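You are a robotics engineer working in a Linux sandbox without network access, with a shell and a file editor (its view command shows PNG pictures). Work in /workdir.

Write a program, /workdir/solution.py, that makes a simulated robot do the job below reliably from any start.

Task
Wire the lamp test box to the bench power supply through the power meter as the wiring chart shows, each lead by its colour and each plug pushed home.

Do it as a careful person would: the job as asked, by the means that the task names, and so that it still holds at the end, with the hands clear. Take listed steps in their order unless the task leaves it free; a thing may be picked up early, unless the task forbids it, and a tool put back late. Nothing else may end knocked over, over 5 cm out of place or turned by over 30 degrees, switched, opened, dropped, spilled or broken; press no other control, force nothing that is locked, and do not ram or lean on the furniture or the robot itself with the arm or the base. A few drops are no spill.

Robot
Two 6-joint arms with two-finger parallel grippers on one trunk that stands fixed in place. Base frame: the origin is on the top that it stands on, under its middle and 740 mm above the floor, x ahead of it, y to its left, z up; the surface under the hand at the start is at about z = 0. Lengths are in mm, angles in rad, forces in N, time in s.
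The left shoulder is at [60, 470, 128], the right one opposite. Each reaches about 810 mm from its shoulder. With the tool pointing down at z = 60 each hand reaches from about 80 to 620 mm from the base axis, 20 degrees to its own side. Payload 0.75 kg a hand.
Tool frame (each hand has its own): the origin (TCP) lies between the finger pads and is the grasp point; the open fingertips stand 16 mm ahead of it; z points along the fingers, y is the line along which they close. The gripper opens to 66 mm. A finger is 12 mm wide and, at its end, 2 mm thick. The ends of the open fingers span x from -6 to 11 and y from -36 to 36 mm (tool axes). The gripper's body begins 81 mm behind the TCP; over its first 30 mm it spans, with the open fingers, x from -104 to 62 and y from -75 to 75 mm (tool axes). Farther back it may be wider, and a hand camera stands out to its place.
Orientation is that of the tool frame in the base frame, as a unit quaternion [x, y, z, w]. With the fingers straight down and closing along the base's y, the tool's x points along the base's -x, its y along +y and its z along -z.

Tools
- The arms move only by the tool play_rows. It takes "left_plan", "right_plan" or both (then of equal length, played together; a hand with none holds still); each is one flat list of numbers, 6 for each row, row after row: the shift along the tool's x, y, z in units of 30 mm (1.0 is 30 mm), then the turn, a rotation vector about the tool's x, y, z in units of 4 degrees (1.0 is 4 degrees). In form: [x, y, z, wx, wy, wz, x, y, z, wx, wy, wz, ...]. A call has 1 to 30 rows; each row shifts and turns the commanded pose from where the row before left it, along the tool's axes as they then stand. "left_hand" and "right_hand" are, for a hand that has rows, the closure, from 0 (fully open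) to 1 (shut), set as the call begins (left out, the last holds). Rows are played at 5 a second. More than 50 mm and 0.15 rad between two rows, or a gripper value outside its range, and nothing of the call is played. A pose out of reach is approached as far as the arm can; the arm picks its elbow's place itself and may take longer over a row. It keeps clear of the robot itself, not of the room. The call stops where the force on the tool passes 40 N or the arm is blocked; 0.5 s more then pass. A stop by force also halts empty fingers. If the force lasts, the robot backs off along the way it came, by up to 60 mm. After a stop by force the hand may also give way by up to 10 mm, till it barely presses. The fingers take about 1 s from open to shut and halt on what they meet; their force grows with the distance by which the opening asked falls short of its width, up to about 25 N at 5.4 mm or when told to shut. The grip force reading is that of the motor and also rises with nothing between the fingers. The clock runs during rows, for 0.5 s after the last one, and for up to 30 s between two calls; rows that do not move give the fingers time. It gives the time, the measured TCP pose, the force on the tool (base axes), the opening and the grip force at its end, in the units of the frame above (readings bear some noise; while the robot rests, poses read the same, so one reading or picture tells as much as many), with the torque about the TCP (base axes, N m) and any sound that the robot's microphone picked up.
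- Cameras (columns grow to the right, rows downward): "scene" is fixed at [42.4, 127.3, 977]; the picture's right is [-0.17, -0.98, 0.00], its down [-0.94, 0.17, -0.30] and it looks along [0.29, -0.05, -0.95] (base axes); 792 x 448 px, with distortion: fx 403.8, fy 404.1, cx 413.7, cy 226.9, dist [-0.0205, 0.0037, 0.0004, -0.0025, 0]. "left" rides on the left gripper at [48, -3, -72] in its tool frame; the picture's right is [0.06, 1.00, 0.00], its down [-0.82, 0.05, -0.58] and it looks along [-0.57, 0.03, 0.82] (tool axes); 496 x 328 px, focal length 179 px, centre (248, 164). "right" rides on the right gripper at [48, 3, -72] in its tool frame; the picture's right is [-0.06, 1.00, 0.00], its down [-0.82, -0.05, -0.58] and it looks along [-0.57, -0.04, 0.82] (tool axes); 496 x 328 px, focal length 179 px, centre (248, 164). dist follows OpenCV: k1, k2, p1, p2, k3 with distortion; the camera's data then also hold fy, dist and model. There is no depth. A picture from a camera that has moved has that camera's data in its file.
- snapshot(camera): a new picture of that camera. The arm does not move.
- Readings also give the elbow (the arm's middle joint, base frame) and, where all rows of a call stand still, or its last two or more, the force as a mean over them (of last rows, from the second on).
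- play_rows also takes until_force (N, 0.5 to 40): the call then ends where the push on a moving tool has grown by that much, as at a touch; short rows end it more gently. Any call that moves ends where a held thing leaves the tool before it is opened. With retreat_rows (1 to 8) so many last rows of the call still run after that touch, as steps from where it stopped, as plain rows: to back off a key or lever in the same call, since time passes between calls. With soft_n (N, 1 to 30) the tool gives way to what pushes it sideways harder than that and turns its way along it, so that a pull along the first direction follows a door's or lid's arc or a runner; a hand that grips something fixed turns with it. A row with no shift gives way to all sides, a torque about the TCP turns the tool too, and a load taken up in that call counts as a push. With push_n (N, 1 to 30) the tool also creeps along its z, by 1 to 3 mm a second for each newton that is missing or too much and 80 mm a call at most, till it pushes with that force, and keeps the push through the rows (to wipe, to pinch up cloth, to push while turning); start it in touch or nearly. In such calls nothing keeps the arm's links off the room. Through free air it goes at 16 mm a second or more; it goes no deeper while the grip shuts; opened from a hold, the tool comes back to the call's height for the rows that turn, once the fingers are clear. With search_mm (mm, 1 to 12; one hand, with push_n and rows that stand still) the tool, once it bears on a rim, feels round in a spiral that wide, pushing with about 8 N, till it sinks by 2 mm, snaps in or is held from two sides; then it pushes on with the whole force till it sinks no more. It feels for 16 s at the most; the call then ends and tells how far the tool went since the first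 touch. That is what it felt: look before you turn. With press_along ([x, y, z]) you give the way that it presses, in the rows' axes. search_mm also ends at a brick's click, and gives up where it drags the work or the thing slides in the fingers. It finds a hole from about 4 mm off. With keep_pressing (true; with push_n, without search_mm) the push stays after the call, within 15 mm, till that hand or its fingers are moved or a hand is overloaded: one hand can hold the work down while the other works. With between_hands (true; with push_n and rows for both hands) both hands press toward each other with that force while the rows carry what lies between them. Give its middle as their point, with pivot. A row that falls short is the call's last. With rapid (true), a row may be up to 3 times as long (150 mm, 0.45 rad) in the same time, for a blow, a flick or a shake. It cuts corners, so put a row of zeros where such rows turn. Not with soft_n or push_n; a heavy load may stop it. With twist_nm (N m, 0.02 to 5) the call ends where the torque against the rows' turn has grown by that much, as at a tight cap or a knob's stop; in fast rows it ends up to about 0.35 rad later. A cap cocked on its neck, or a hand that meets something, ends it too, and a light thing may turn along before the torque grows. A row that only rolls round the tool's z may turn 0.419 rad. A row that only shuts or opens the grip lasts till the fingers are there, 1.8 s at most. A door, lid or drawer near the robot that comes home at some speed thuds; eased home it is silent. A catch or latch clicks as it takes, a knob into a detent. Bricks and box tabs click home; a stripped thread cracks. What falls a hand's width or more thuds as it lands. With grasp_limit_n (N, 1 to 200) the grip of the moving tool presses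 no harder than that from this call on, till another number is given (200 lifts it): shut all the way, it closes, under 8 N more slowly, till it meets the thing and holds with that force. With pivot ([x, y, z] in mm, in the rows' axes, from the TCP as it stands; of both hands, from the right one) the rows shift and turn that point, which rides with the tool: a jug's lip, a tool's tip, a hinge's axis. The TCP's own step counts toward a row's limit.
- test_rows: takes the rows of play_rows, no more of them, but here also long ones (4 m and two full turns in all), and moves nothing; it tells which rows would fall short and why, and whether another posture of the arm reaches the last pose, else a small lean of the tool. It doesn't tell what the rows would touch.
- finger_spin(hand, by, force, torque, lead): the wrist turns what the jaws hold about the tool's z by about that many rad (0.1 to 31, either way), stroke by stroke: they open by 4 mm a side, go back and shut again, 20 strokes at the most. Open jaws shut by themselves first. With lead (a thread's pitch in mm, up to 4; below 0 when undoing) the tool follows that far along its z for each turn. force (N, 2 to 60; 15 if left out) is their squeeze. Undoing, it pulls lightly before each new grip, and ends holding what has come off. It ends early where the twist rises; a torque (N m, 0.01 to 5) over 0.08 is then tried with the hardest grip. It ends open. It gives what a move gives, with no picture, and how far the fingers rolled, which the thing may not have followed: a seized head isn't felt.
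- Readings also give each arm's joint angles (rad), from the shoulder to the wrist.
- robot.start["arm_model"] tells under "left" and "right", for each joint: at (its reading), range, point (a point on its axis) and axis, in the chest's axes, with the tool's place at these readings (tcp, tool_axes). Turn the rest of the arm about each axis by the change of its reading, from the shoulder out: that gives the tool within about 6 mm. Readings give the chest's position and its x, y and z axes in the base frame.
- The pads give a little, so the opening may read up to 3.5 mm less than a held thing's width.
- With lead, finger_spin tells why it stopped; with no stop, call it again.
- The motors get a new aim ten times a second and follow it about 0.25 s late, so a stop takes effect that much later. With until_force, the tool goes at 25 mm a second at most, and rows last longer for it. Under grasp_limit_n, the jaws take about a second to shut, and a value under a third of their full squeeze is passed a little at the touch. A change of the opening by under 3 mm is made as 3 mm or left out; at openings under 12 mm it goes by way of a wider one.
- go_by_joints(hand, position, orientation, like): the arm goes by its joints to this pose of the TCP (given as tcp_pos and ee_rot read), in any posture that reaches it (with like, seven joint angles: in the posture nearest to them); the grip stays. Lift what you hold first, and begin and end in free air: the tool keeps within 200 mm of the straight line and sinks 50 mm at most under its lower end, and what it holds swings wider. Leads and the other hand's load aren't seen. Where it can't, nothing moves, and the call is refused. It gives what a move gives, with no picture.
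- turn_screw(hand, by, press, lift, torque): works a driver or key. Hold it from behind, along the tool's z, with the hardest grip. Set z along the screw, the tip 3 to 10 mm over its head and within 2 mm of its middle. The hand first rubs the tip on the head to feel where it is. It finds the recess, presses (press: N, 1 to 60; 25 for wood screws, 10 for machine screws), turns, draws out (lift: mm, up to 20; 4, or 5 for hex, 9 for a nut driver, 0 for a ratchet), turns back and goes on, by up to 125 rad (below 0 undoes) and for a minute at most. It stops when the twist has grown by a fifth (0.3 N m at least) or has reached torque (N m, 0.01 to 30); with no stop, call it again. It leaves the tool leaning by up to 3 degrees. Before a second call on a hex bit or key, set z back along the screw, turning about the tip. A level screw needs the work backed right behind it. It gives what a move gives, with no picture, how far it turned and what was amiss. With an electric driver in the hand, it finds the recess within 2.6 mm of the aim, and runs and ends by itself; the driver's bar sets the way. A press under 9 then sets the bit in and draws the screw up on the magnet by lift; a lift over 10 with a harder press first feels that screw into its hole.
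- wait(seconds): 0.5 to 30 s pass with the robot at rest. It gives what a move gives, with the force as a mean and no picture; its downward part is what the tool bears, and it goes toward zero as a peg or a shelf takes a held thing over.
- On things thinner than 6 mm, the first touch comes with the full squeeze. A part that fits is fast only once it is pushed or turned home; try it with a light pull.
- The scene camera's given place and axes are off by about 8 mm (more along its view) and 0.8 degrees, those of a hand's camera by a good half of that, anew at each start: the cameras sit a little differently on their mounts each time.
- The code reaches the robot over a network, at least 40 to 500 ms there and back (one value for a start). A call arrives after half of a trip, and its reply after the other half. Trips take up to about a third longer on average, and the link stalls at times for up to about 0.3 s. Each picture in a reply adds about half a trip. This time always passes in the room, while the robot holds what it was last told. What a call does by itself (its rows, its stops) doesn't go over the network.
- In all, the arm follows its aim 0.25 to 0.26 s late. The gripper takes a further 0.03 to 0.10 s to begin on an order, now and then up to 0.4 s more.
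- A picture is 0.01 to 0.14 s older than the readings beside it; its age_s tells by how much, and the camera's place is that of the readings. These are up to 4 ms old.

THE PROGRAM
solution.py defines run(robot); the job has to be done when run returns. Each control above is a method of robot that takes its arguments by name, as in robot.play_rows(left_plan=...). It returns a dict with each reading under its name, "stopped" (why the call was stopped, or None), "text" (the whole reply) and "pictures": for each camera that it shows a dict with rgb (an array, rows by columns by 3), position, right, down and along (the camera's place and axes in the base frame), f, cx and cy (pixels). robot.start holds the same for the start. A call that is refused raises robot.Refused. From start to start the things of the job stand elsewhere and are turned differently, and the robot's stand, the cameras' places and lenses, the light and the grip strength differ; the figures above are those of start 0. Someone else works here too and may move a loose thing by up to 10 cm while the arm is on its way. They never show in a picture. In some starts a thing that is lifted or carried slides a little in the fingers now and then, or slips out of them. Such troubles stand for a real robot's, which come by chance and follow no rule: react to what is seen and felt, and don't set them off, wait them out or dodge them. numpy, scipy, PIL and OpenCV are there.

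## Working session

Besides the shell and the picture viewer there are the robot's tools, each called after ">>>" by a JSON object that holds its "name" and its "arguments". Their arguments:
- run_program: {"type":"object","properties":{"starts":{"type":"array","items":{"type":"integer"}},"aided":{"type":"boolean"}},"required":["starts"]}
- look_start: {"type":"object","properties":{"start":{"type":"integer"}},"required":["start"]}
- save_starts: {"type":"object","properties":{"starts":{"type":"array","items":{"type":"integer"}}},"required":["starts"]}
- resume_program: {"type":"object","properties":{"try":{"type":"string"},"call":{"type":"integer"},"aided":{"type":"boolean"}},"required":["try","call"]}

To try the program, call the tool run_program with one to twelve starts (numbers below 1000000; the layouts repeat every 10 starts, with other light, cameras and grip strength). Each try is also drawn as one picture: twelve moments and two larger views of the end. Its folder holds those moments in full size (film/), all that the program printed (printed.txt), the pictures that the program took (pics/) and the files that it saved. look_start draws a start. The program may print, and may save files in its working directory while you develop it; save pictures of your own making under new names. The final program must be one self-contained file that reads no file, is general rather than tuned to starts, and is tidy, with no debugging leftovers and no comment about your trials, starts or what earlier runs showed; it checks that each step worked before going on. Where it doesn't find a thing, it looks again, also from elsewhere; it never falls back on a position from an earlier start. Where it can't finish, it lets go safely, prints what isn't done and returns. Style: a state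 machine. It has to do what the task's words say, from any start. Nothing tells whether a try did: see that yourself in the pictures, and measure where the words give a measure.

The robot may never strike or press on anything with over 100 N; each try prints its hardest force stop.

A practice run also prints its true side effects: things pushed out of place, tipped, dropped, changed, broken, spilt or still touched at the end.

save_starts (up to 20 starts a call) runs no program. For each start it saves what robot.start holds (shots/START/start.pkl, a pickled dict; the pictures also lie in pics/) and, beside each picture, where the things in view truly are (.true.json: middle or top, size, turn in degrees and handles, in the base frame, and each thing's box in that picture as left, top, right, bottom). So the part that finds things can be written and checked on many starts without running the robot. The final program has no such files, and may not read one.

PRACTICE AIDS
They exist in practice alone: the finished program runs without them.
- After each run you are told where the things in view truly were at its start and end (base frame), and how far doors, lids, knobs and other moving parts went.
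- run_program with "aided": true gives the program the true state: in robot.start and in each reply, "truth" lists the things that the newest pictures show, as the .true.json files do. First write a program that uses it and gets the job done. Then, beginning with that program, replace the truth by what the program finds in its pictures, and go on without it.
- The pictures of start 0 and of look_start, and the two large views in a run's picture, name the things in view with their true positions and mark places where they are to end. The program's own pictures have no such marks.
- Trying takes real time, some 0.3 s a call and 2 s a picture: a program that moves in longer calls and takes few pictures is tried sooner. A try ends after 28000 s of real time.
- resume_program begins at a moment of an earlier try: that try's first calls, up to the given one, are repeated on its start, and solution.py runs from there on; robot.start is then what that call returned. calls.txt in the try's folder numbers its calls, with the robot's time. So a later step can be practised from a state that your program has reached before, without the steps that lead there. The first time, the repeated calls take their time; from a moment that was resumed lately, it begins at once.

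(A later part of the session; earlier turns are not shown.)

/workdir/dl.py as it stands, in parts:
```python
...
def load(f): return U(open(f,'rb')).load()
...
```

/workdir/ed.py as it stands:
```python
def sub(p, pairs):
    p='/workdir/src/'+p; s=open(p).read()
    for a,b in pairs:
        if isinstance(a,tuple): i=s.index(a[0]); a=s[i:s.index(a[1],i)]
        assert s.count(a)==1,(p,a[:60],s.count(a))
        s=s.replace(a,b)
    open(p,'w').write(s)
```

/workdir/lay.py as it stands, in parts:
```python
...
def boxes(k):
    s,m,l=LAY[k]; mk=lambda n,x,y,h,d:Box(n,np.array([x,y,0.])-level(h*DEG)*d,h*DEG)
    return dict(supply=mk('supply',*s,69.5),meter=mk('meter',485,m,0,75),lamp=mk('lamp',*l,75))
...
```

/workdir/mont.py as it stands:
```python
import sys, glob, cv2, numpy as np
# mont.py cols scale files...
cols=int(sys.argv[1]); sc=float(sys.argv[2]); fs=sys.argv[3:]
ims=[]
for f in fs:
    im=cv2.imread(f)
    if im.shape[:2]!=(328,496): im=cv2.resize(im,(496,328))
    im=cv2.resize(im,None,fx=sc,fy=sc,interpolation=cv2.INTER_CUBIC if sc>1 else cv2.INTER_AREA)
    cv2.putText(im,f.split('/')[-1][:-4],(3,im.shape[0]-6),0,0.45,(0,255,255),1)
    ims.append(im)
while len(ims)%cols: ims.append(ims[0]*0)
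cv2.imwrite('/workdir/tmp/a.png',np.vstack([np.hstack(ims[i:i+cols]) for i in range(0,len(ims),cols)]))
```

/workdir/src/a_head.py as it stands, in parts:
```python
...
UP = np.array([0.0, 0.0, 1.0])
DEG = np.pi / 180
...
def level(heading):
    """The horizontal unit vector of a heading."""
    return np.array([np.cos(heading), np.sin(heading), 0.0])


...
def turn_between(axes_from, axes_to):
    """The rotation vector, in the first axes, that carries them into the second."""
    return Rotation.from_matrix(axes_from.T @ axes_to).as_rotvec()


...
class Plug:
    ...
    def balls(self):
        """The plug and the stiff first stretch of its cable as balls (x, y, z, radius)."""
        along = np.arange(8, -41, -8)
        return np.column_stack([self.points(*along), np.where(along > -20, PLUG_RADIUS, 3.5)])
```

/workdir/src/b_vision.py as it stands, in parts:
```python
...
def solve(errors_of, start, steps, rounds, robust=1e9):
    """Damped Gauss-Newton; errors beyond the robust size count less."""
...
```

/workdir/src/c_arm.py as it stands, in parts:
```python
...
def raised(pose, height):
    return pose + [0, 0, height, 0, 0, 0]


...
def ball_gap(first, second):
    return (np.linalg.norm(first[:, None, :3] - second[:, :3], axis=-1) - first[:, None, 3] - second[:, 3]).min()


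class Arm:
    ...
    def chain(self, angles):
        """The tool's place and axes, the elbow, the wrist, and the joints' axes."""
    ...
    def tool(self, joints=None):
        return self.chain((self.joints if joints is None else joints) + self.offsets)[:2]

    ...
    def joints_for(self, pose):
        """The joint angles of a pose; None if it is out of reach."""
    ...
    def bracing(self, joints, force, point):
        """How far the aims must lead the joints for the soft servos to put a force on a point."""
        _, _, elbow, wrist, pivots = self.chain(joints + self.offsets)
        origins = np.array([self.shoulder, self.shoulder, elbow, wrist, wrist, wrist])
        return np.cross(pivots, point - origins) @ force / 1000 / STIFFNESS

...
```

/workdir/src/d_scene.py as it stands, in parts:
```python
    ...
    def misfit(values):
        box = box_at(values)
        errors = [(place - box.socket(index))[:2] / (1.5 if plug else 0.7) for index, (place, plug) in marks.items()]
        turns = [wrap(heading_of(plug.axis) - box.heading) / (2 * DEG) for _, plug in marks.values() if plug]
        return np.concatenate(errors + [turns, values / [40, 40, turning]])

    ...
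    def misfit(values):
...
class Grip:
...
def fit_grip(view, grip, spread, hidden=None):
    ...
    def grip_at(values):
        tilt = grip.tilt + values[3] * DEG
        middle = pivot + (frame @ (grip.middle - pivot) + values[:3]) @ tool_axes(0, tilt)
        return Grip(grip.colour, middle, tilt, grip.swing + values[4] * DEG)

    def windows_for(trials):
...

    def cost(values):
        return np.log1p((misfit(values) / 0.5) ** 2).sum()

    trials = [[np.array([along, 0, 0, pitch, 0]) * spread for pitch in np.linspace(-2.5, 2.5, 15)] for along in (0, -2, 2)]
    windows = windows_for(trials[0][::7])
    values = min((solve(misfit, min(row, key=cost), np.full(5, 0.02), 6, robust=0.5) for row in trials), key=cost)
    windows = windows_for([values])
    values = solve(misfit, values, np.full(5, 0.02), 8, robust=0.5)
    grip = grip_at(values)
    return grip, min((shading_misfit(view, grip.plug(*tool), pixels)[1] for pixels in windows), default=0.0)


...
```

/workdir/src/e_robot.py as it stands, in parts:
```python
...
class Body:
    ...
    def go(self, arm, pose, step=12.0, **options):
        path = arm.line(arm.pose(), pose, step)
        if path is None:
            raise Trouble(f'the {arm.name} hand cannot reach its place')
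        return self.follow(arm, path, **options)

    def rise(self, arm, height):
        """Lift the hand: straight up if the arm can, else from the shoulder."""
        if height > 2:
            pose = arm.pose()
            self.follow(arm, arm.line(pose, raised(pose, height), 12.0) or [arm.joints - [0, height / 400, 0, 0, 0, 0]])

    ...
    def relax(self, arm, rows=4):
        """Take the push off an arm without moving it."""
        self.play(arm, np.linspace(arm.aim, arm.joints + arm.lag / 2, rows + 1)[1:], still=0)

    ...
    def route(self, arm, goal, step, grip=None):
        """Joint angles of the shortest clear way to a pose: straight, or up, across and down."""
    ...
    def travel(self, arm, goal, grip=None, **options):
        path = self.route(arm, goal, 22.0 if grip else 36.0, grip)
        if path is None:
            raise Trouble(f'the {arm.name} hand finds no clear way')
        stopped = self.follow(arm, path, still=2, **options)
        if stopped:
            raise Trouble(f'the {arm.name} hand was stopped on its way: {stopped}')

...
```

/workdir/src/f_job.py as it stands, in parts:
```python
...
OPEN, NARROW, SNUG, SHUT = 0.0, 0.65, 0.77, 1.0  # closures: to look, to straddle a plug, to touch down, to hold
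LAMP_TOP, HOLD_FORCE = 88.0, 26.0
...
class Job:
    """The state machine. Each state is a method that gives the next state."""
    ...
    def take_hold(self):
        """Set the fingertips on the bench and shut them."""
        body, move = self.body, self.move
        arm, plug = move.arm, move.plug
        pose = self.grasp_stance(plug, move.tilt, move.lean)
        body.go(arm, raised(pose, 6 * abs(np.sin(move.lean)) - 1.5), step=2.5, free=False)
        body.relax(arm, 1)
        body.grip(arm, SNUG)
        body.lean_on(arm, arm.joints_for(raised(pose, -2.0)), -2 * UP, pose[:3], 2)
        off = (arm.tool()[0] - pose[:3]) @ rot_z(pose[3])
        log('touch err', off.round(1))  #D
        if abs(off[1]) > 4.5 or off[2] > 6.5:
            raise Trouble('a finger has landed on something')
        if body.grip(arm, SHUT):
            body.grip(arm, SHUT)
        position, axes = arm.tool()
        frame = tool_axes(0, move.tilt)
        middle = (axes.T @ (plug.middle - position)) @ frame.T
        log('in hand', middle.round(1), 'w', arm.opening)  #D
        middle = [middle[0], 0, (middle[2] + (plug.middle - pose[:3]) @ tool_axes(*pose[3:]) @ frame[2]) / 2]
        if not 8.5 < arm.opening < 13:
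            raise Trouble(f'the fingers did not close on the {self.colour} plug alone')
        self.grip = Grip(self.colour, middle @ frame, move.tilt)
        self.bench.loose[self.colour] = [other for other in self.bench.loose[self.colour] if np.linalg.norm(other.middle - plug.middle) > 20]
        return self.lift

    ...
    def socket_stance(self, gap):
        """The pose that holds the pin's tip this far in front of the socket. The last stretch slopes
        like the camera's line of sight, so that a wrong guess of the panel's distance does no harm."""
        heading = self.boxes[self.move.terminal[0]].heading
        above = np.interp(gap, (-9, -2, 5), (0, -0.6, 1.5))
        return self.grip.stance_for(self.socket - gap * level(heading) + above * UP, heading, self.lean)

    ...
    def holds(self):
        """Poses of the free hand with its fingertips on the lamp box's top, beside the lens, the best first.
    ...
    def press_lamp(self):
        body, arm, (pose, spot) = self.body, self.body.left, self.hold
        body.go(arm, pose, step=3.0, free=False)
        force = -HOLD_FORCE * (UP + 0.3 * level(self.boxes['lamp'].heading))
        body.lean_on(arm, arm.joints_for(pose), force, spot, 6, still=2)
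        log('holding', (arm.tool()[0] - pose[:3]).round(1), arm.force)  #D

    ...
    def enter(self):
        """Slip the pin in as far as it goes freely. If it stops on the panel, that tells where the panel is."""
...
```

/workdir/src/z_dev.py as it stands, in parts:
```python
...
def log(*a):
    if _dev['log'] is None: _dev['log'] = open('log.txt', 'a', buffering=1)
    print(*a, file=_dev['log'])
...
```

```bash
cd /workdir && python - <<'E'
from ed import sub
sub('d_scene.py',[(("    def cost(values):\n        return np.log1p((misfit(values) / 0.5)","    grip = grip_at(values)\n"),'''    trials = [np.array([along, 0, 0, pitch, 0]) * spread for along in (0, -2, 2) for pitch in np.linspace(-2.5, 2.5, 15)]
    windows = windows_for(trials[:15:7])
    values = min(trials, key=lambda values: np.log1p((misfit(values) / 0.5) ** 2).sum())
    for _ in range(2):
        windows = windows_for([values])
        values = solve(misfit, values, np.full(5, 0.02), 8, robust=0.5)
''')])
E
grep -h "out of reach" runs/0[12]*/log.txt | sed 's/.* w [0-9.]* //' | sed 's/[0-9.]\+/N/g' | cut -c1-250 | sort | uniq -c | sort -rn | head; grep -h "^standing" runs/025*/log.txt | sed 's/  */ /g'
cat > t29.py <<'E'
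from dl import *
for d in sorted(glob.glob('runs/025*')):
    d=os.path.abspath(d); fs=sorted(glob.glob(d+'/state*_enter.pkl')); last=None
    for f in fs:
        j=Job.__new__(Job); j.__dict__.update(load(f)[0])
        if not j.hold or (last is not None and np.allclose(j.hold[0],last)): continue
        last=j.hold[0]; L,R=j.body.left,j.body.right; inward=level(j.boxes['lamp'].heading)
        def cmd(gap,F):
            q=R.joints_for(j.socket_stance(gap)); return q+R.lag+R.bracing(q,F*inward,j.socket)
        lb=L.balls(L.aim,0)
        print(d[-2:],f[-14:-10],[round(ball_gap(lb,R.balls(cmd(g,F),11))) for g,F in ((3,0),(-4.5,0),(-10,8),(-17,15),(-17,18))],'actual',round(ball_gap(L.balls(L.joints,0),R.balls(R.joints_for(j.socket_stance(-17)),11))),(L.tool(L.aim)[0]-L.tool()[0]).round(),(R.tool(cmd(-17,15))[0]-j.socket_stance(-17)[:3]).round())
E
python t29.py
```

```text
     15 right hand out of reach, approached as far as the arm can: row N (row N: the arm would meet the other arm; short by N mm and N rad)
      1 t N ['right hand out of reach, approached as far as the arm can: row N (row N: the arm is stretched; short by N mm and N rad)']
standing out [ 0.1 -0.1 -0.2 0.2 -0.5 0.1 1.1 -0.7] 8
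standing out [ 0.4 -0.4 0.5 -0.4 1. -1.1 0.2 -0.2] 8
standing out [ 0.7 -0.7 0.3 -0.3 0.9 -0.8 0.8 -0.8] 8
standing out [-0.1 0.1 0.4 -0.8 1.3 -0.8 0.2 -0.2] 8
standing out [-0.3 -0.2 1.3 -0.7 0.5 -0.5 0.6 -0.6] 8
standing out [ 0.3 -0.3 0.1 -0.1 -0.4 0.3 0.7 -0.6] 8
standing out [-0.7 0.6 1.3 -1.2 0.8 -0.8 0.3 -0.3] 8
standing out [-0.1 0.1 0.4 -0.4 0.1 -0. 1.4 -1.6] 8
standing out [ 1.2 -1.2 -0.5 0.5 1.1 -1. -1.5 1.5] 8
standing out [-0.4 1.2 0.4 -1.2 0.3 0.1 -0.1] 7
20 0288 [-5, -11, -13, -8, -17] actual 32 [-44.  -5. -75.] [ 45. -24.   8.]
20 0365 [17, 13, 5, -2, 1] actual 9 [-35.   1. -74.] [ 39. -23.   6.]
21 0112 [16, 14, 5, -2, 0] actual 28 [-39. -12. -60.] [ 53. -30.   9.]
21 0190 [13, 9, 14, -3, -3] actual 37 [-44. -12. -74.] [ 48. -29.   7.]
21 0263 [14, 9, 18, 3, 0] actual 34 [-44. -12. -70.] [ 44. -28.   6.]
23 0283 [-1, -7, -5, -15, -24] actual 32 [-31.  -5. -55.] [ 51. -31.   5.]
23 0360 [15, 10, 0, 4, 4] actual 15 [-34.   2. -81.] [ 45. -29.   1.]
24 0072 [19, 14, -2, 1, 5] actual 5 [-33.  -1. -81.] [ 39. -25.   6.]
24 0280 [-4, -10, -9, -14, -12] actual 10 [-28.   4. -80.] [ 33. -21.   5.]
25 0115 [-14, -16, -14, -23, -26] actual 23 [-35.  -6. -54.] [ 45. -28.   6.]
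25 0191 [9, 2, -1, 4, 6] actual 19 [-32.  -0. -81.] [ 39. -25.   6.]
26 0220 [4, -1, 1, -11, -17] actual 30 [-26.  -2. -44.] [ 53. -33.   8.]
26 0349 [18, 13, 13, 2, 0] actual 30 [-35.  -9. -63.] [ 47. -29.   8.]
27 0069 [11, 4, -3, 1, 2] actual 8 [-31.   3. -80.] [ 39. -25.   5.]
27 0298 [-11, -14, -18, -26, -34] actual 23 [-35.  -3. -62.] [ 48. -29.   7.]
28 0073 [4, -4, -12, -5, -16] actual 35 [-39.  -7. -67.] [ 48. -35.   3.]
28 0301 [24, 18, 23, 5, 1] actual 37 [-38.  -7. -70.] [ 44. -26.   8.]
29 0116 [1, -5, -6, -14, -7] actual 17 [-25.   5. -69.] [ 43. -34.  -0.]
29 0210 [3, -2, 5, 1, -1] actual 1 [ -9.  19. -81.] [ 33. -33.   4.]
32 0071 [-22, -22, -25, -17, -19] actual 18 [-42.  -4. -64.] [ 40. -27.   5.]
32 0314 [-18, -16, -17, -13, -14] actual 19 [-45.  -7. -69.] [ 40. -25.  -1.]
32 0399 [-29, -27, -25, -19, -23] actual 15 [-44.  -6. -68.] [ 40. -19.  10.]
32 0507 [-17, -22, -16, -20, -13] actual 10 [-30.   1. -72.] [ 33. -20.   3.]
```

```bash
cd /workdir && cat build.py | head -30; cat > exp.py <<'E'
def experiment(job):
    body=job.body; L,R=body.left,body.right; inward=level(job.boxes['lamp'].heading)
    def rows(arm,aims):
        poses=[arm.chain(a)[:2] for a in [arm.aim]+aims]
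        return np.concatenate([np.r_[axes.T @ (goal - position) / 30, turn_between(axes, goal_axes) / (4 * DEG)] for (position, axes), (goal, goal_axes) in zip(poses, poses[1:])]).tolist()
    def cmd(gap,F):
        q=R.joints_for(job.socket_stance(gap)); return q+R.lag+R.bracing(q,F*inward,job.socket)
    H=job.holds(); log('n holds',len(H))
    for k,(cost,pose,spot) in enumerate(H[:14]):
        q=L.joints_for(raised(pose,-3)); pressed=q+L.bracing(q,-HOLD_FORCE*(UP+0.3*inward),spot)
        left=[L.joints_for(raised(pose,90)),q,pressed,pressed,pressed,pressed]; right=[R.aim,R.aim,R.aim,cmd(3,0),cmd(-10,8),cmd(-17,18)]
        t=time.time(); r=body.robot.test_rows(left_plan=rows(L,left),right_plan=rows(R,right))
        log(k,round(cost),(pose/[1,1,1,DEG,DEG,DEG]).round(),round(time.time()-t,1),r['text'][:330].replace('\n',' | '), list(r.keys()) if k==0 else '')
E
python build.py runs/025_start32/state0058_hold_lamp.pkl exp; ls runs/025_start32/ | grep -v "^[vn][0-9]\|^state"; head -3 runs/025_start32/calls.txt
```

```text
import sys,re,glob
final='final' in sys.argv
res=[a for a in sys.argv[1:] if a.endswith('.pkl')]
src=''.join(open(f).read() for f in sorted(glob.glob('/workdir/src/[a-y]_*.py')))
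if final: src=''.join(l for l in src.splitlines(True) if not l.rstrip().endswith('#D'))
else: src+=open('/workdir/src/z_dev.py').read()+f'RESUME = {res[0].replace("runs/","") if res else None!r}\n'
if 'exp' in sys.argv: src+=open('/workdir/exp.py').read()
open('/workdir/solution.py','w').write(src); compile(src,'solution.py','exec'); print(len(src.splitlines()),'lines')
1953 lines
calls.txt
film
film.png
log.txt
pics
printed.txt
solution.py
1 2.2 s play_rows
2 3.8 s play_rows
3 3.8 s snapshot
```

>>> {"name": "resume_program", "arguments": {"try": "025_start32", "call": 58, "aided": true}}

```text
start 32: the program ran to its end; ended at 95 s after 2 calls; force stops 0; side effects: rig yellow lead b is still touched; picture: runs/026_start32/film.png
truly, at the start (base frame, mm): red test lead middle [387.0, 300.0, 3.0]; red banana plug middle [320.0, 222.0, 6.0], turned -30.0 degrees; red banana plug middle [355.0, 202.0, 6.0], turned 152.0 degrees; black test lead middle [235.0, 168.0, 3.0]; black banana plug middle [204.0, 70.0, 6.0], turned -19.0 degrees; black banana plug middle [244.0, 66.0, 6.0], turned -9.0 degrees; yellow test lead middle [344.0, -110.0, 3.0]; yellow banana plug middle [319.0, -10.0, 6.0], turned -1.0 degrees; yellow banana plug middle [359.0, -8.0, 6.0], turned 2.0 degrees; blue test lead middle [244.0, -212.0, 3.0]; blue banana plug middle [223.0, -111.0, 6.0], turned -174.0 degrees; blue banana plug middle [263.0, -111.0, 6.0], turned -172.0 degrees; bench power supply middle [479.0, 220.0, 66.0], turned -90.0 degrees; lamp test box middle [476.0, -125.0, 48.0], turned -93.0 degrees; power meter middle [485.0, 50.0, 51.0], turned -90.0 degrees
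truly, at the end (base frame, mm): red test lead middle [387.0, 300.0, 3.0]; red banana plug middle [320.0, 222.0, 6.0], turned -30.0 degrees; red banana plug middle [355.0, 202.0, 6.0], turned 152.0 degrees; black test lead middle [235.0, 168.0, 3.0]; black banana plug middle [204.0, 70.0, 6.0], turned -19.0 degrees; black banana plug middle [244.0, 66.0, 6.0], turned -9.0 degrees; yellow test lead middle [286.0, -121.0, 10.0]; yellow banana plug middle [316.0, -16.0, 6.0], turned 169.0 degrees; yellow banana plug middle [348.0, -96.0, 41.0], turned -91.0 degrees; blue test lead middle [242.0, -212.0, 3.0]; blue banana plug middle [223.0, -111.0, 6.0], turned -4.0 degrees; blue banana plug middle [262.0, -111.0, 6.0], turned 176.0 degrees; lamp test box middle [476.0, -125.0, 48.0], turned -93.0 degrees; power meter middle [485.0, 50.0, 51.0], turned -90.0 degrees; bench power supply middle [479.0, 220.0, 66.0], turned -90.0 degrees; blue workshop t-shirt middle [328.0, -542.0, 44.0], its own corners (two of the hem, then the upper outer ends) [[422.0, -534.0, 4.0], [318.0, -562.0, 2.0], [409.0, -414.0, 12.0], [397.0, -602.0, 1.0]], the middle of its top edge [218.0, -510.0, 4.0], 12% lying open
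         ~~~~^^^^^^^^
  File "solution.py", line 1944, in rows
    poses=[arm.chain(a)[:2] for a in [arm.aim]+aims]
           ~~~~~~~~~^^^
  File "solution.py", line 607, in chain
    waist = rot_z(way * angles[0])
                        ~~~~~~^^^
TypeError: 'NoneType' object is not subscriptable
```

```bash
cd /workdir && cat runs/026*/log.txt | sed 's/  */ /g' | cut -c1-420
```

```text
n holds 32
0 37 [ 437. -79. 104. -105. 43. 15.] 1.0 every row is in reach ['stopped', 'text', 'every row is in reach', 'truth', 'pictures']
1 37 [442. -79. 104. -75. 43. -15.] 0.2 every row is in reach 
Traceback (most recent call last):
 File "solution.py", line 1938, in dev_run
 try: experiment(job) if 'experiment' in globals() else job.run()
 ~~~~~~~~~~^^^^^
 File "solution.py", line 1952, in experiment
 t=time.time(); r=body.robot.test_rows(left_plan=rows(L,left),right_plan=rows(R,right))
 ~~~~^^^^^^^^
 File "solution.py", line 1944, in rows
 poses=[arm.chain(a)[:2] for a in [arm.aim]+aims]
 ~~~~~~~~~^^^
 File "solution.py", line 607, in chain
 waist = rot_z(way * angles[0])
 ~~~~~~^^^
TypeError: 'NoneType' object is not subscriptable
```

```bash
cd /workdir && sed -i 's/lb=L.balls(L.aim,0)/lb=L.balls(L.joints,0)/; s/,.actual.,round.*$/, np.unravel_index(np.argmin(np.linalg.norm(lb[:,None,:3]-R.balls(cmd(-10,8),11)[:,:3],axis=-1)-lb[:,None,3]-R.balls(cmd(-10,8),11)[:,3]),(len(lb),len(lb))),len(lb))/' t29.py && python t29.py; grep -c "" /dev/null; grep -n "out of reach" runs/025_start32/log.txt | awk '{print $3}' | tr '\n' ' '
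```

```text
20 0288 [37, 35, 18, 8, 10] (26, 31) 53
20 0365 [17, 13, 15, 13, 8] (32, 45) 53
21 0112 [36, 32, 33, 13, 11] (32, 31) 53
21 0190 [46, 41, 36, 32, 27] (32, 45) 53
21 0263 [46, 41, 37, 34, 29] (32, 45) 53
23 0283 [43, 39, 26, 18, 23] (12, 31) 53
23 0360 [19, 17, 9, -4, -2] (32, 31) 53
24 0072 [11, 9, 19, 0, -3] (32, 45) 53
24 0280 [14, 13, 9, 0, 0] (13, 31) 53
25 0115 [29, 26, 21, 12, 15] (12, 31) 53
25 0191 [25, 23, 4, -7, -5] (32, 31) 53
26 0220 [39, 35, 26, 17, 23] (6, 22) 53
26 0349 [36, 33, 25, 12, 14] (32, 31) 53
27 0069 [10, 8, 6, -14, -14] (32, 31) 53
27 0298 [30, 27, 23, 11, 14] (12, 31) 53
28 0073 [43, 41, 24, 17, 21] (26, 31) 53
28 0301 [44, 41, 36, 21, 20] (32, 31) 53
29 0116 [15, 15, 17, 15, 14] (12, 31) 53
29 0210 [3, 2, -8, -10, -13] (7, 22) 53
32 0071 [20, 20, 17, 18, 21] (12, 31) 53
32 0314 [21, 21, 10, 11, 15] (12, 31) 53
32 0399 [11, 11, 13, 5, 4] (14, 31) 53
32 0507 [11, 11, 5, -4, -2] (13, 31) 53
0
73 86 99 315 316 326 328 329 342 400 401 413 414 426 427 
```

```bash
cd /workdir && cat > exp.py <<'E'
def experiment(job):
    body=job.body; L,R=body.left,body.right; inward=level(job.boxes['lamp'].heading)
    def rows(arm,aims):
        poses=[arm.chain(a)[:2] for a in [arm.aim]+aims]
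        return np.concatenate([np.r_[axes.T @ (goal - position) / 30, turn_between(axes, goal_axes) / (4 * DEG)] for (position, axes), (goal, goal_axes) in zip(poses, poses[1:])]).tolist()
    def cmd(gap,F):
        q=R.joints_for(job.socket_stance(gap)); return q+R.lag+R.bracing(q,F*inward,job.socket)
    def test(tag):
        r=body.robot.test_rows(right_plan=rows(R,[cmd(3,0),cmd(-4.5,0),cmd(-10,8),cmd(-17,15),cmd(-17,20)]))
        log('T',tag,[round(ball_gap(L.balls(L.aim,0),R.balls(cmd(g,F),11))) for g,F in ((3,0),(-10,8),(-17,20))],r['text'][:400].replace('\n',' | '))
    H=job.holds(); seen=set()
    for k,(cost,pose,spot) in enumerate(H):
        key=tuple((pose[3:]/DEG).round())
        if key in seen or len(seen)>=7 or not body.route(L, raised(pose, 25), 36.0): continue
        seen.add(key)
        body.travel(L, raised(pose, 25), closure=SHUT); body.go(L, raised(pose, 4))
        log('T',k,round(cost),(pose/[1,1,1,DEG,DEG,DEG]).round())
        test('light')
        job.hold=raised(pose,-3),spot; job.press_lamp(); test('pressed')
        body.relax(L); body.rise(L,35)
E
python build.py runs/025_start32/state0058_hold_lamp.pkl exp
```

```text
1960 lines
```

>>> {"name": "resume_program", "arguments": {"try": "025_start32", "call": 58}}

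```text
start 32: the program ran to its end; ended at 168 s after 56 calls; force stops 1, the hardest at 40 N; side effects: rig yellow lead b is still touched; picture: runs/027_start32/film.png
truly, at the start (base frame, mm): red test lead middle [387.0, 300.0, 3.0]; red banana plug middle [320.0, 222.0, 6.0], turned -30.0 degrees; red banana plug middle [355.0, 202.0, 6.0], turned 152.0 degrees; black test lead middle [235.0, 168.0, 3.0]; black banana plug middle [204.0, 70.0, 6.0], turned -19.0 degrees; black banana plug middle [244.0, 66.0, 6.0], turned -9.0 degrees; yellow test lead middle [344.0, -110.0, 3.0]; yellow banana plug middle [319.0, -10.0, 6.0], turned -1.0 degrees; yellow banana plug middle [359.0, -8.0, 6.0], turned 2.0 degrees; blue test lead middle [244.0, -212.0, 3.0]; blue banana plug middle [223.0, -111.0, 6.0], turned -174.0 degrees; blue banana plug middle [263.0, -111.0, 6.0], turned -172.0 degrees; bench power supply middle [479.0, 220.0, 66.0], turned -90.0 degrees; lamp test box middle [476.0, -125.0, 48.0], turned -93.0 degrees; power meter middle [485.0, 50.0, 51.0], turned -90.0 degrees
truly, at the end (base frame, mm): red test lead middle [387.0, 300.0, 3.0]; red banana plug middle [320.0, 222.0, 6.0], turned -30.0 degrees; red banana plug middle [355.0, 202.0, 6.0], turned 152.0 degrees; black test lead middle [235.0, 168.0, 3.0]; black banana plug middle [204.0, 70.0, 6.0], turned -19.0 degrees; black banana plug middle [244.0, 66.0, 6.0], turned -9.0 degrees; yellow test lead middle [286.0, -121.0, 8.0]; yellow banana plug middle [316.0, -16.0, 6.0], turned -27.0 degrees; yellow banana plug middle [348.0, -99.0, 36.0], turned -91.0 degrees; blue test lead middle [242.0, -212.0, 3.0]; blue banana plug middle [223.0, -111.0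, 6.0], turned -4.0 degrees; blue banana plug middle [262.0, -111.0, 6.0], turned 176.0 degrees; lamp test box middle [476.0, -125.0, 48.0], turned -93.0 degrees; power meter middle [485.0, 50.0, 51.0], turned -90.0 degrees; bench power supply middle [479.0, 220.0, 66.0], turned -90.0 degrees; blue workshop t-shirt middle [328.0, -542.0, 44.0], its own corners (two of the hem, then the upper outer ends) [[422.0, -534.0, 4.0], [318.0, -562.0, 2.0], [409.0, -414.0, 12.0], [397.0, -602.0, 1.0]], the middle of its top edge [218.0, -510.0, 4.0], 12% lying open
```

```bash
cd /workdir && grep "^T\|Error" runs/027*/log.txt | sed 's/  */ /g;s/the arm would meet the other arm/MEET/g' | cut -c1-300
```

```text
T 0 37 [ 437. -79. 104. -105. 43. 15.]
T light [30, 14, 19] every row is in reach
T pressed [-18, -17, -8] every row is in reach
T 1 37 [442. -79. 104. -75. 43. -15.]
T light [29, 21, 20] every row is in reach
T pressed [-17, -14, -22] every row is in reach
T 2 38 [524. -91. 103. -30. 43. -30.]
T light [24, 27, 8] every row is in reach
T pressed [13, -2, 2] every row is in reach
T 3 39 [432. -90. 103. -75. 43. -30.]
T light [30, 19, 14] every row is in reach
T pressed [-9, -7, -4] every row is in reach
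T 4 40 [431. -78. 103. -60. 35. -30.]
T light [27, 10, 12] every row is in reach
T pressed [-17, -20, -6] every row is in reach
T 6 42 [444. -77. 103. -60. 43. -30.]
T light [30, 24, 23] every row is in reach
T pressed [6, 12, 10] every row is in reach
T 9 43 [440. -68. 105. -90. 43. 0.]
T light [22, 17, 24] every row is in reach
T pressed [-9, -28, -25] every row is in reach
```

```bash
cd /workdir && cat > exp.py <<'E'
def experiment(job):
    body=job.body; L,R=body.left,body.right; inward=level(job.boxes['lamp'].heading)
    def rows(arm,aims):
        poses=[arm.chain(a)[:2] for a in [arm.aim]+aims]
        return np.concatenate([np.r_[axes.T @ (goal - position) / 30, turn_between(axes, goal_axes) / (4 * DEG)] for (position, axes), (goal, goal_axes) in zip(poses, poses[1:])]).tolist()
    def cmd(gap,F,d=(0,0,0)):
        q=R.joints_for(job.socket_stance(gap)+np.r_[d,0,0,0]); return q+R.lag+R.bracing(q,F*inward,job.socket)
    def test(tag,aims):
        r=body.robot.test_rows(right_plan=rows(R,aims))
        log('T',tag,[round(ball_gap(L.balls(L.aim,0),R.balls(a,11))) for a in aims],[round(ball_gap(L.balls(L.joints,0),R.balls(a,11))) for a in aims],r['text'][:500].replace('\n',' | '))
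    test('same',[cmd(0.5,0),cmd(-2,0),cmd(-4.5,0),cmd(-6,2),cmd(-8,4),cmd(-10,8),cmd(-17,15)])
    test('left',[cmd(0,0,(0,y,0)) for y in (10,20,30,40,60)])
    test('fwd',[cmd(-g,0) for g in (10,20,30,40,60)])
    job.enter()
    test('after',[cmd(-10,8),cmd(-17,15)])
E
python build.py runs/025_start32/state0071_enter.pkl exp
```

```text
1955 lines
```

>>> {"name": "resume_program", "arguments": {"try": "025_start32", "call": 71}}

```text
start 32: the program ran to its end; ended at 114 s after 6 calls; force stops 0; side effects: rig lamp is still touched; rig yellow lead b is still touched; picture: runs/028_start32/film.png
truly, at the start (base frame, mm): red test lead middle [387.0, 300.0, 3.0]; red banana plug middle [320.0, 222.0, 6.0], turned -30.0 degrees; red banana plug middle [355.0, 202.0, 6.0], turned 152.0 degrees; black test lead middle [235.0, 168.0, 3.0]; black banana plug middle [204.0, 70.0, 6.0], turned -19.0 degrees; black banana plug middle [244.0, 66.0, 6.0], turned -9.0 degrees; yellow test lead middle [344.0, -110.0, 3.0]; yellow banana plug middle [319.0, -10.0, 6.0], turned -1.0 degrees; yellow banana plug middle [359.0, -8.0, 6.0], turned 2.0 degrees; blue test lead middle [244.0, -212.0, 3.0]; blue banana plug middle [223.0, -111.0, 6.0], turned -174.0 degrees; blue banana plug middle [263.0, -111.0, 6.0], turned -172.0 degrees; bench power supply middle [479.0, 220.0, 66.0], turned -90.0 degrees; lamp test box middle [476.0, -125.0, 48.0], turned -93.0 degrees; power meter middle [485.0, 50.0, 51.0], turned -90.0 degrees
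truly, at the end (base frame, mm): red test lead middle [387.0, 300.0, 3.0]; red banana plug middle [320.0, 222.0, 6.0], turned -30.0 degrees; red banana plug middle [355.0, 202.0, 6.0], turned 152.0 degrees; black test lead middle [235.0, 168.0, 3.0]; black banana plug middle [204.0, 70.0, 6.0], turned -19.0 degrees; black banana plug middle [244.0, 66.0, 6.0], turned -9.0 degrees; yellow test lead middle [295.0, -123.0, 10.0]; yellow banana plug middle [316.0, -16.0, 6.0], turned 161.0 degrees; yellow banana plug middle [379.0, -101.0, 37.0], turned -89.0 degrees; blue test lead middle [242.0, -212.0, 3.0]; blue banana plug middle [223.0, -111.0, 6.0], turned -4.0 degrees; blue banana plug middle [262.0, -111.0, 6.0], turned 176.0 degrees; lamp test box middle [476.0, -125.0, 48.0], turned -93.0 degrees; power meter middle [485.0, 50.0, 51.0], turned -90.0 degrees; bench power supply middle [479.0, 220.0, 66.0], turned -90.0 degrees; blue workshop t-shirt middle [328.0, -542.0, 44.0], its own corners (two of the hem, then the upper outer ends) [[422.0, -534.0, 4.0], [318.0, -562.0, 2.0], [409.0, -414.0, 12.0], [397.0, -602.0, 1.0]], the middle of its top edge [218.0, -510.0, 4.0], 12% lying open
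```

```bash
cd /workdir && grep -v moved runs/028*/log.txt | sed 's/  */ /g;s/the arm would meet the other arm/MEET/g' | cut -c1-520
```

```text
T same [-22, -22, -22, -23, -20, -25, -17] [20, 20, 20, 22, 22, 17, 18] right hand would fall short: row 4, 5, 6, 7 (row 4: MEET; short by 6.0 mm and 0.0 rad; another posture of the arm reaches the last pose)
T left [-23, -21, -25, -33, -34] [10, 1, -8, -16, -16] right hand would fall short: row 1, 2, 3, 4, 5 (row 1: MEET; short by 4.0 mm and 0.0 rad; another posture of the arm reaches the last pose)
T fwd [-21, -19, -19, -15, -14] [20, 17, 9, 2, -4] right hand would fall short: row 1, 2, 3, 4, 5 (row 1: MEET; short by 6.0 mm and 0.0 rad; another posture of the arm reaches the last pose)
 . 75 r [369.2 -98.9 51.4] lead [-17 14 -13 3 -3 -10] F [-4.7 -5.4 1.1] w 10.4
 . 76 r [371.1 -99. 51.7] lead [-68 18 -29 -3 -3 -21] F [-4.6 -4. 0.7] w 10.4 right hand out of reach, approached as far as the arm can: row 1 (row 1: MEET; short by 4.0 mm and 0.0 rad)
entered -2.0>-3.9 0.1
T after [-23, -16] [15, 17] right hand would fall short: row 2 (row 2: MEET; short by 26.0 mm and 0.035 rad; another posture of the arm reaches the last pose)
```

```bash
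cd /workdir && grep -h "^touch err" runs/025*/log.txt | sed 's/touch err//;s/[][]//g' | python -c "
import sys,numpy as np
A=np.array([[float(x) for x in l.split()] for l in sys.stdin]); print(len(A),A.mean(0).round(1),A.std(0).round(1)); print(A[(abs(A[:,1])>3)|(A[:,2]>3)].tolist())"; grep -B12 "TROUBLE take_hold a finger" runs/025_start28/log.txt | grep -v moved | sed 's/  */ /g' | cut -c1-120;  grep -B7 "TROUBLE pick" runs/025_start32/log.txt | grep -v moved | sed 's/  */ /g' | cut -c1-220; python mont.py 4 1 runs/025_start28/v083.png runs/025_start32/v{110,138,162}.png
```

```text
127 [ 0.3  0.  -0.1] [1.  1.7 1.5]
[[-0.4, -3.8, -0.0], [0.2, 3.5, -0.2], [0.2, 3.1, 0.9], [-1.8, 4.6, -2.8], [-1.6, -4.0, -2.5], [0.4, 3.2, -0.9], [-3.8, 9.5, 8.7], [1.1, 4.9, 10.6]]
 * 260 v083 right
plug [203.6 41.3 6. ] 75.0 0.99 clutter 0.0
 . 261 r [202.4 35.2 22.8] lead [ 10 2 10 21 -14 -21] F [0.6 1.2 2.7] w 23.5
== take_hold call 261 t 503.9 real 633
 . 262 r [200.5 34.4 15.8] lead [ 9 5 2 15 -8 -5] F [ 0.5 -0.8 2. ] w 23.5
 . 263 r [200.6 33.6 15.1] lead [ 5 1 3 12 -7 -12] F [0.3 0.6 7.2] w 23.2
 . 264 r [197.8 34.8 15.3] lead [ -2 1 3 19 -5 -12] F [0.01 2.01 4.21] w 15.4
 . 265 r [197.1 35. 15.3] lead [ 2 10 3 17 -7 -5] F [-1.2 -3.6 6.1] w 15.4
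touch err [-1.8 4.6 -2.8]
TROUBLE take_hold a finger has landed on something
plug [315.5 -44. 6. ] 4.0 0.85 clutter 0.41
 . 361 r [308.7 -39.8 28.7] lead [ -8 29 8 15 -12 -15] F [ 0. -0.1 8.7] w 23.1
 . 362 r [308.5 -39.2 28.6] lead [-21 34 15 24 -9 -22] F [-2.6 -0.7 13.9] w 23.3
 . 363 r [311.2 -41.9 29.2] lead [-10 38 19 20 -3 -10] F [-2. 0.4 16.9] w 23.2
TROUBLE pick something lies in the way of the fingers
--
plug [236.6 34.7 6. ] -8.0 0.87 clutter 0.46
 . 468 l [231.4 32.5 30. ] lead [ -2 18 18 18 -16 6] F [ 0. -2. 9.1] w 22.6
 . 469 l [231.2 31.7 29.7] lead [-11 31 21 32 -13 7] F [-1.2 -0.6 16.1] w 22.6
 . 470 l [231. 32.4 29.5] lead [-15 39 24 31 -9 6] F [-3. 1. 21.5] w 22.6
TROUBLE pick something lies in the way of the fingers
```

View /workdir/tmp/a.png

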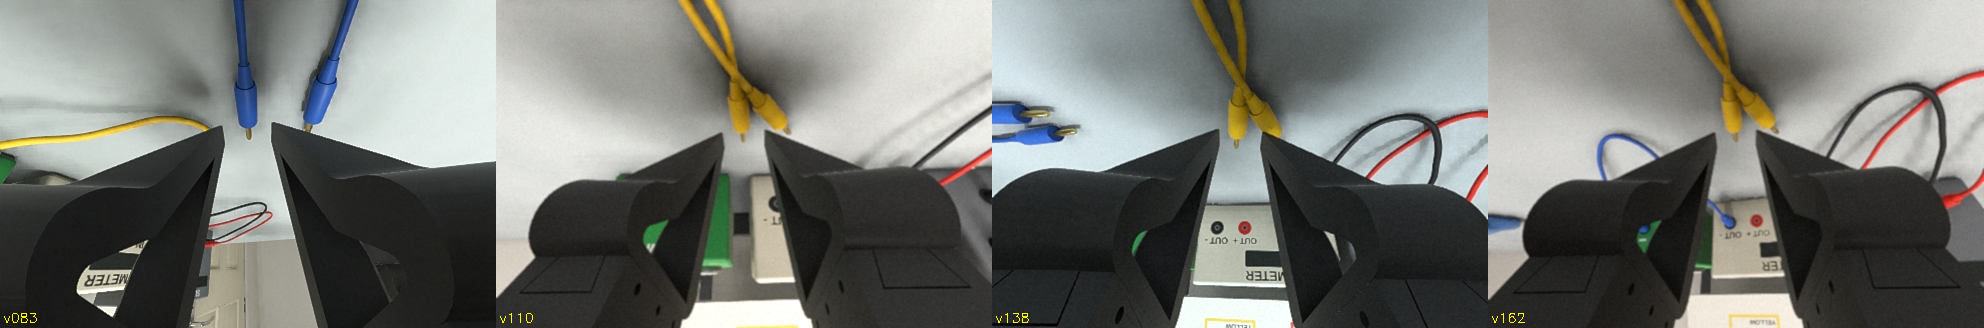

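```bash
cd /workdir && sed -n '4,56p;130,143p' src/d_scene.py; sed -n '/^class Box/,/^# ---/p' src/a_head.py | head -32; grep -n "^import\|^from" src/a_head.py
```

```text
def sight_collar(view, box, index):
    """The pixel of an empty socket's middle; None if it doesn't show well near where it should."""
    if view.scale_at(box.socket(index)) < 0.5:
        return None
    centre, quality = fit_collar(view, box.socket(index), box.heading)
    plain = quality > 3.0 and collar_score(view, centre, box.heading, BOX_SOCKETS[box.name][index][1]) > 0.5
    return view.project(centre) if plain else None


def socket_sightings(view, box):
    """(view, box name, socket, pixel) for each socket of a box that shows well."""
    pixels = [sight_collar(view, box, index) for index in range(len(BOX_SOCKETS[box.name]))]
    return [(view, box.name, index, pixel) for index, pixel in enumerate(pixels) if pixel is not None]


def socket_marks(view, box):
    """For each socket that shows, its place and the plug that stands in it (None: it is empty)."""
    marks = {}
    for index in range(len(BOX_SOCKETS[box.name])):
        plug = fit_seated_plug(view, box, index) if index in box.filled else None
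        if plug and plug.match > 0.52 and np.linalg.norm(plug.middle - box.plug(index).middle) < 14:
            marks[index] = plug.middle + SEATED_NOSE * plug.axis, plug
        elif (pixel := sight_collar(view, box, index)) is not None:
            marks[index] = view.on_level(pixel, SOCKET_HEIGHT), None
    return marks


def fit_box(view, guess):
    """The box laid over its sockets in a picture, and their marks; None if too few show near the guess."""
    def box_at(values):
        return replace(guess, foot=guess.foot + [values[0], values[1], 0], heading=guess.heading + values[2] * DEG)

    def misfit(values):
        box = box_at(values)
        errors = [(place - box.socket(index))[:2] / (1.5 if plug else 0.7) for index, (place, plug) in marks.items()]
        turns = [wrap(heading_of(plug.axis) - box.heading) / (2 * DEG) for _, plug in marks.values() if plug]
        return np.concatenate(errors + [turns, values / [40, 40, turning]])

    values = np.zeros(3)
    for _ in range(3):
        marks = socket_marks(view, box_at(values))
        if not marks:
            return None
        for turning in (1.0, 20.0):
            values = solve(misfit, values, np.full(3, 0.02), 8, robust=2.0)
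            if np.abs(misfit(values)).max() < 2.2:
                break
    box = box_at(values)
    agreeing = sum(np.linalg.norm(place - box.socket(index)) < 3.5 for index, (place, _) in marks.items())
    log('fit_box', box.name, len(marks), agreeing, values.round(1), np.abs(misfit(values)).max().round(1))  #D
    enough = agreeing > len(BOX_SOCKETS[box.name]) / 2 or (agreeing > 0 and np.linalg.norm(values) < 5)
    return (box, marks) if enough else None

def cable_share(view, plug, along, across, colour):
    """The share of some spots around a lying plug that show a lead of this colour."""
    spots = plug.points(*along)[:, None] + np.outer(across, np.cross(UP, plug.axis))
    return float((np.nan_to_num(view.at(view.share[colour], spots)) > 0.6).mean())


def clutter(view, plug):
    """How much of each lead lies where the fingers must go, or across the plug."""
    shares = {colour: cable_share(view, plug, range(-15, 8), (-14, -12, -10, 10, 12, 14), colour) for colour in COLOURS}
    for colour in set(COLOURS) - {plug.colour}:
        shares[colour] += cable_share(view, plug, range(-15, 12), (-3, 0, 3), colour)
        shares[colour] += 0.5 * min(cable_share(view, plug, range(12, 29), (across,), colour) for across in (-6, 6))
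    return shares

class Box:
    """A box on the bench: the middle of its front face's foot, the way plugs go in, and the colour
    of the plug that is home in each of its sockets."""
    name: str
    foot: np.ndarray
    heading: float
    filled: dict = field(default_factory=dict)

    def point(self, inward, left, height):
        return self.foot + rot_z(self.heading) @ [inward, left, height]

    def socket(self, index):
        return self.point(0, BOX_SOCKETS[self.name][index][0], SOCKET_HEIGHT)

    def plug(self, index):
        """A plug that is home in a socket."""
        return Plug(self.filled.get(index), self.socket(index) - PLUG_FRONT * level(self.heading), level(self.heading))


@dataclass(eq=False)
class Plug:
    """A plug: the middle of its body and the way its pin points. Of one seen in a picture also how well
    it matched, how clearly it showed, and how much of each lead lies in the way of taking it."""
    colour: str
    middle: np.ndarray
    axis: np.ndarray
    match: float = 0.0
    clearness: float = 0.0
    clutter: dict = field(default_factory=dict)

    @property
    def tip(self):
5:import itertools
6:from dataclasses import dataclass, field, replace
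8:import cv2
9:import numpy as np
10:from scipy.optimize import least_squares
11:from scipy.spatial.transform import Rotation
```

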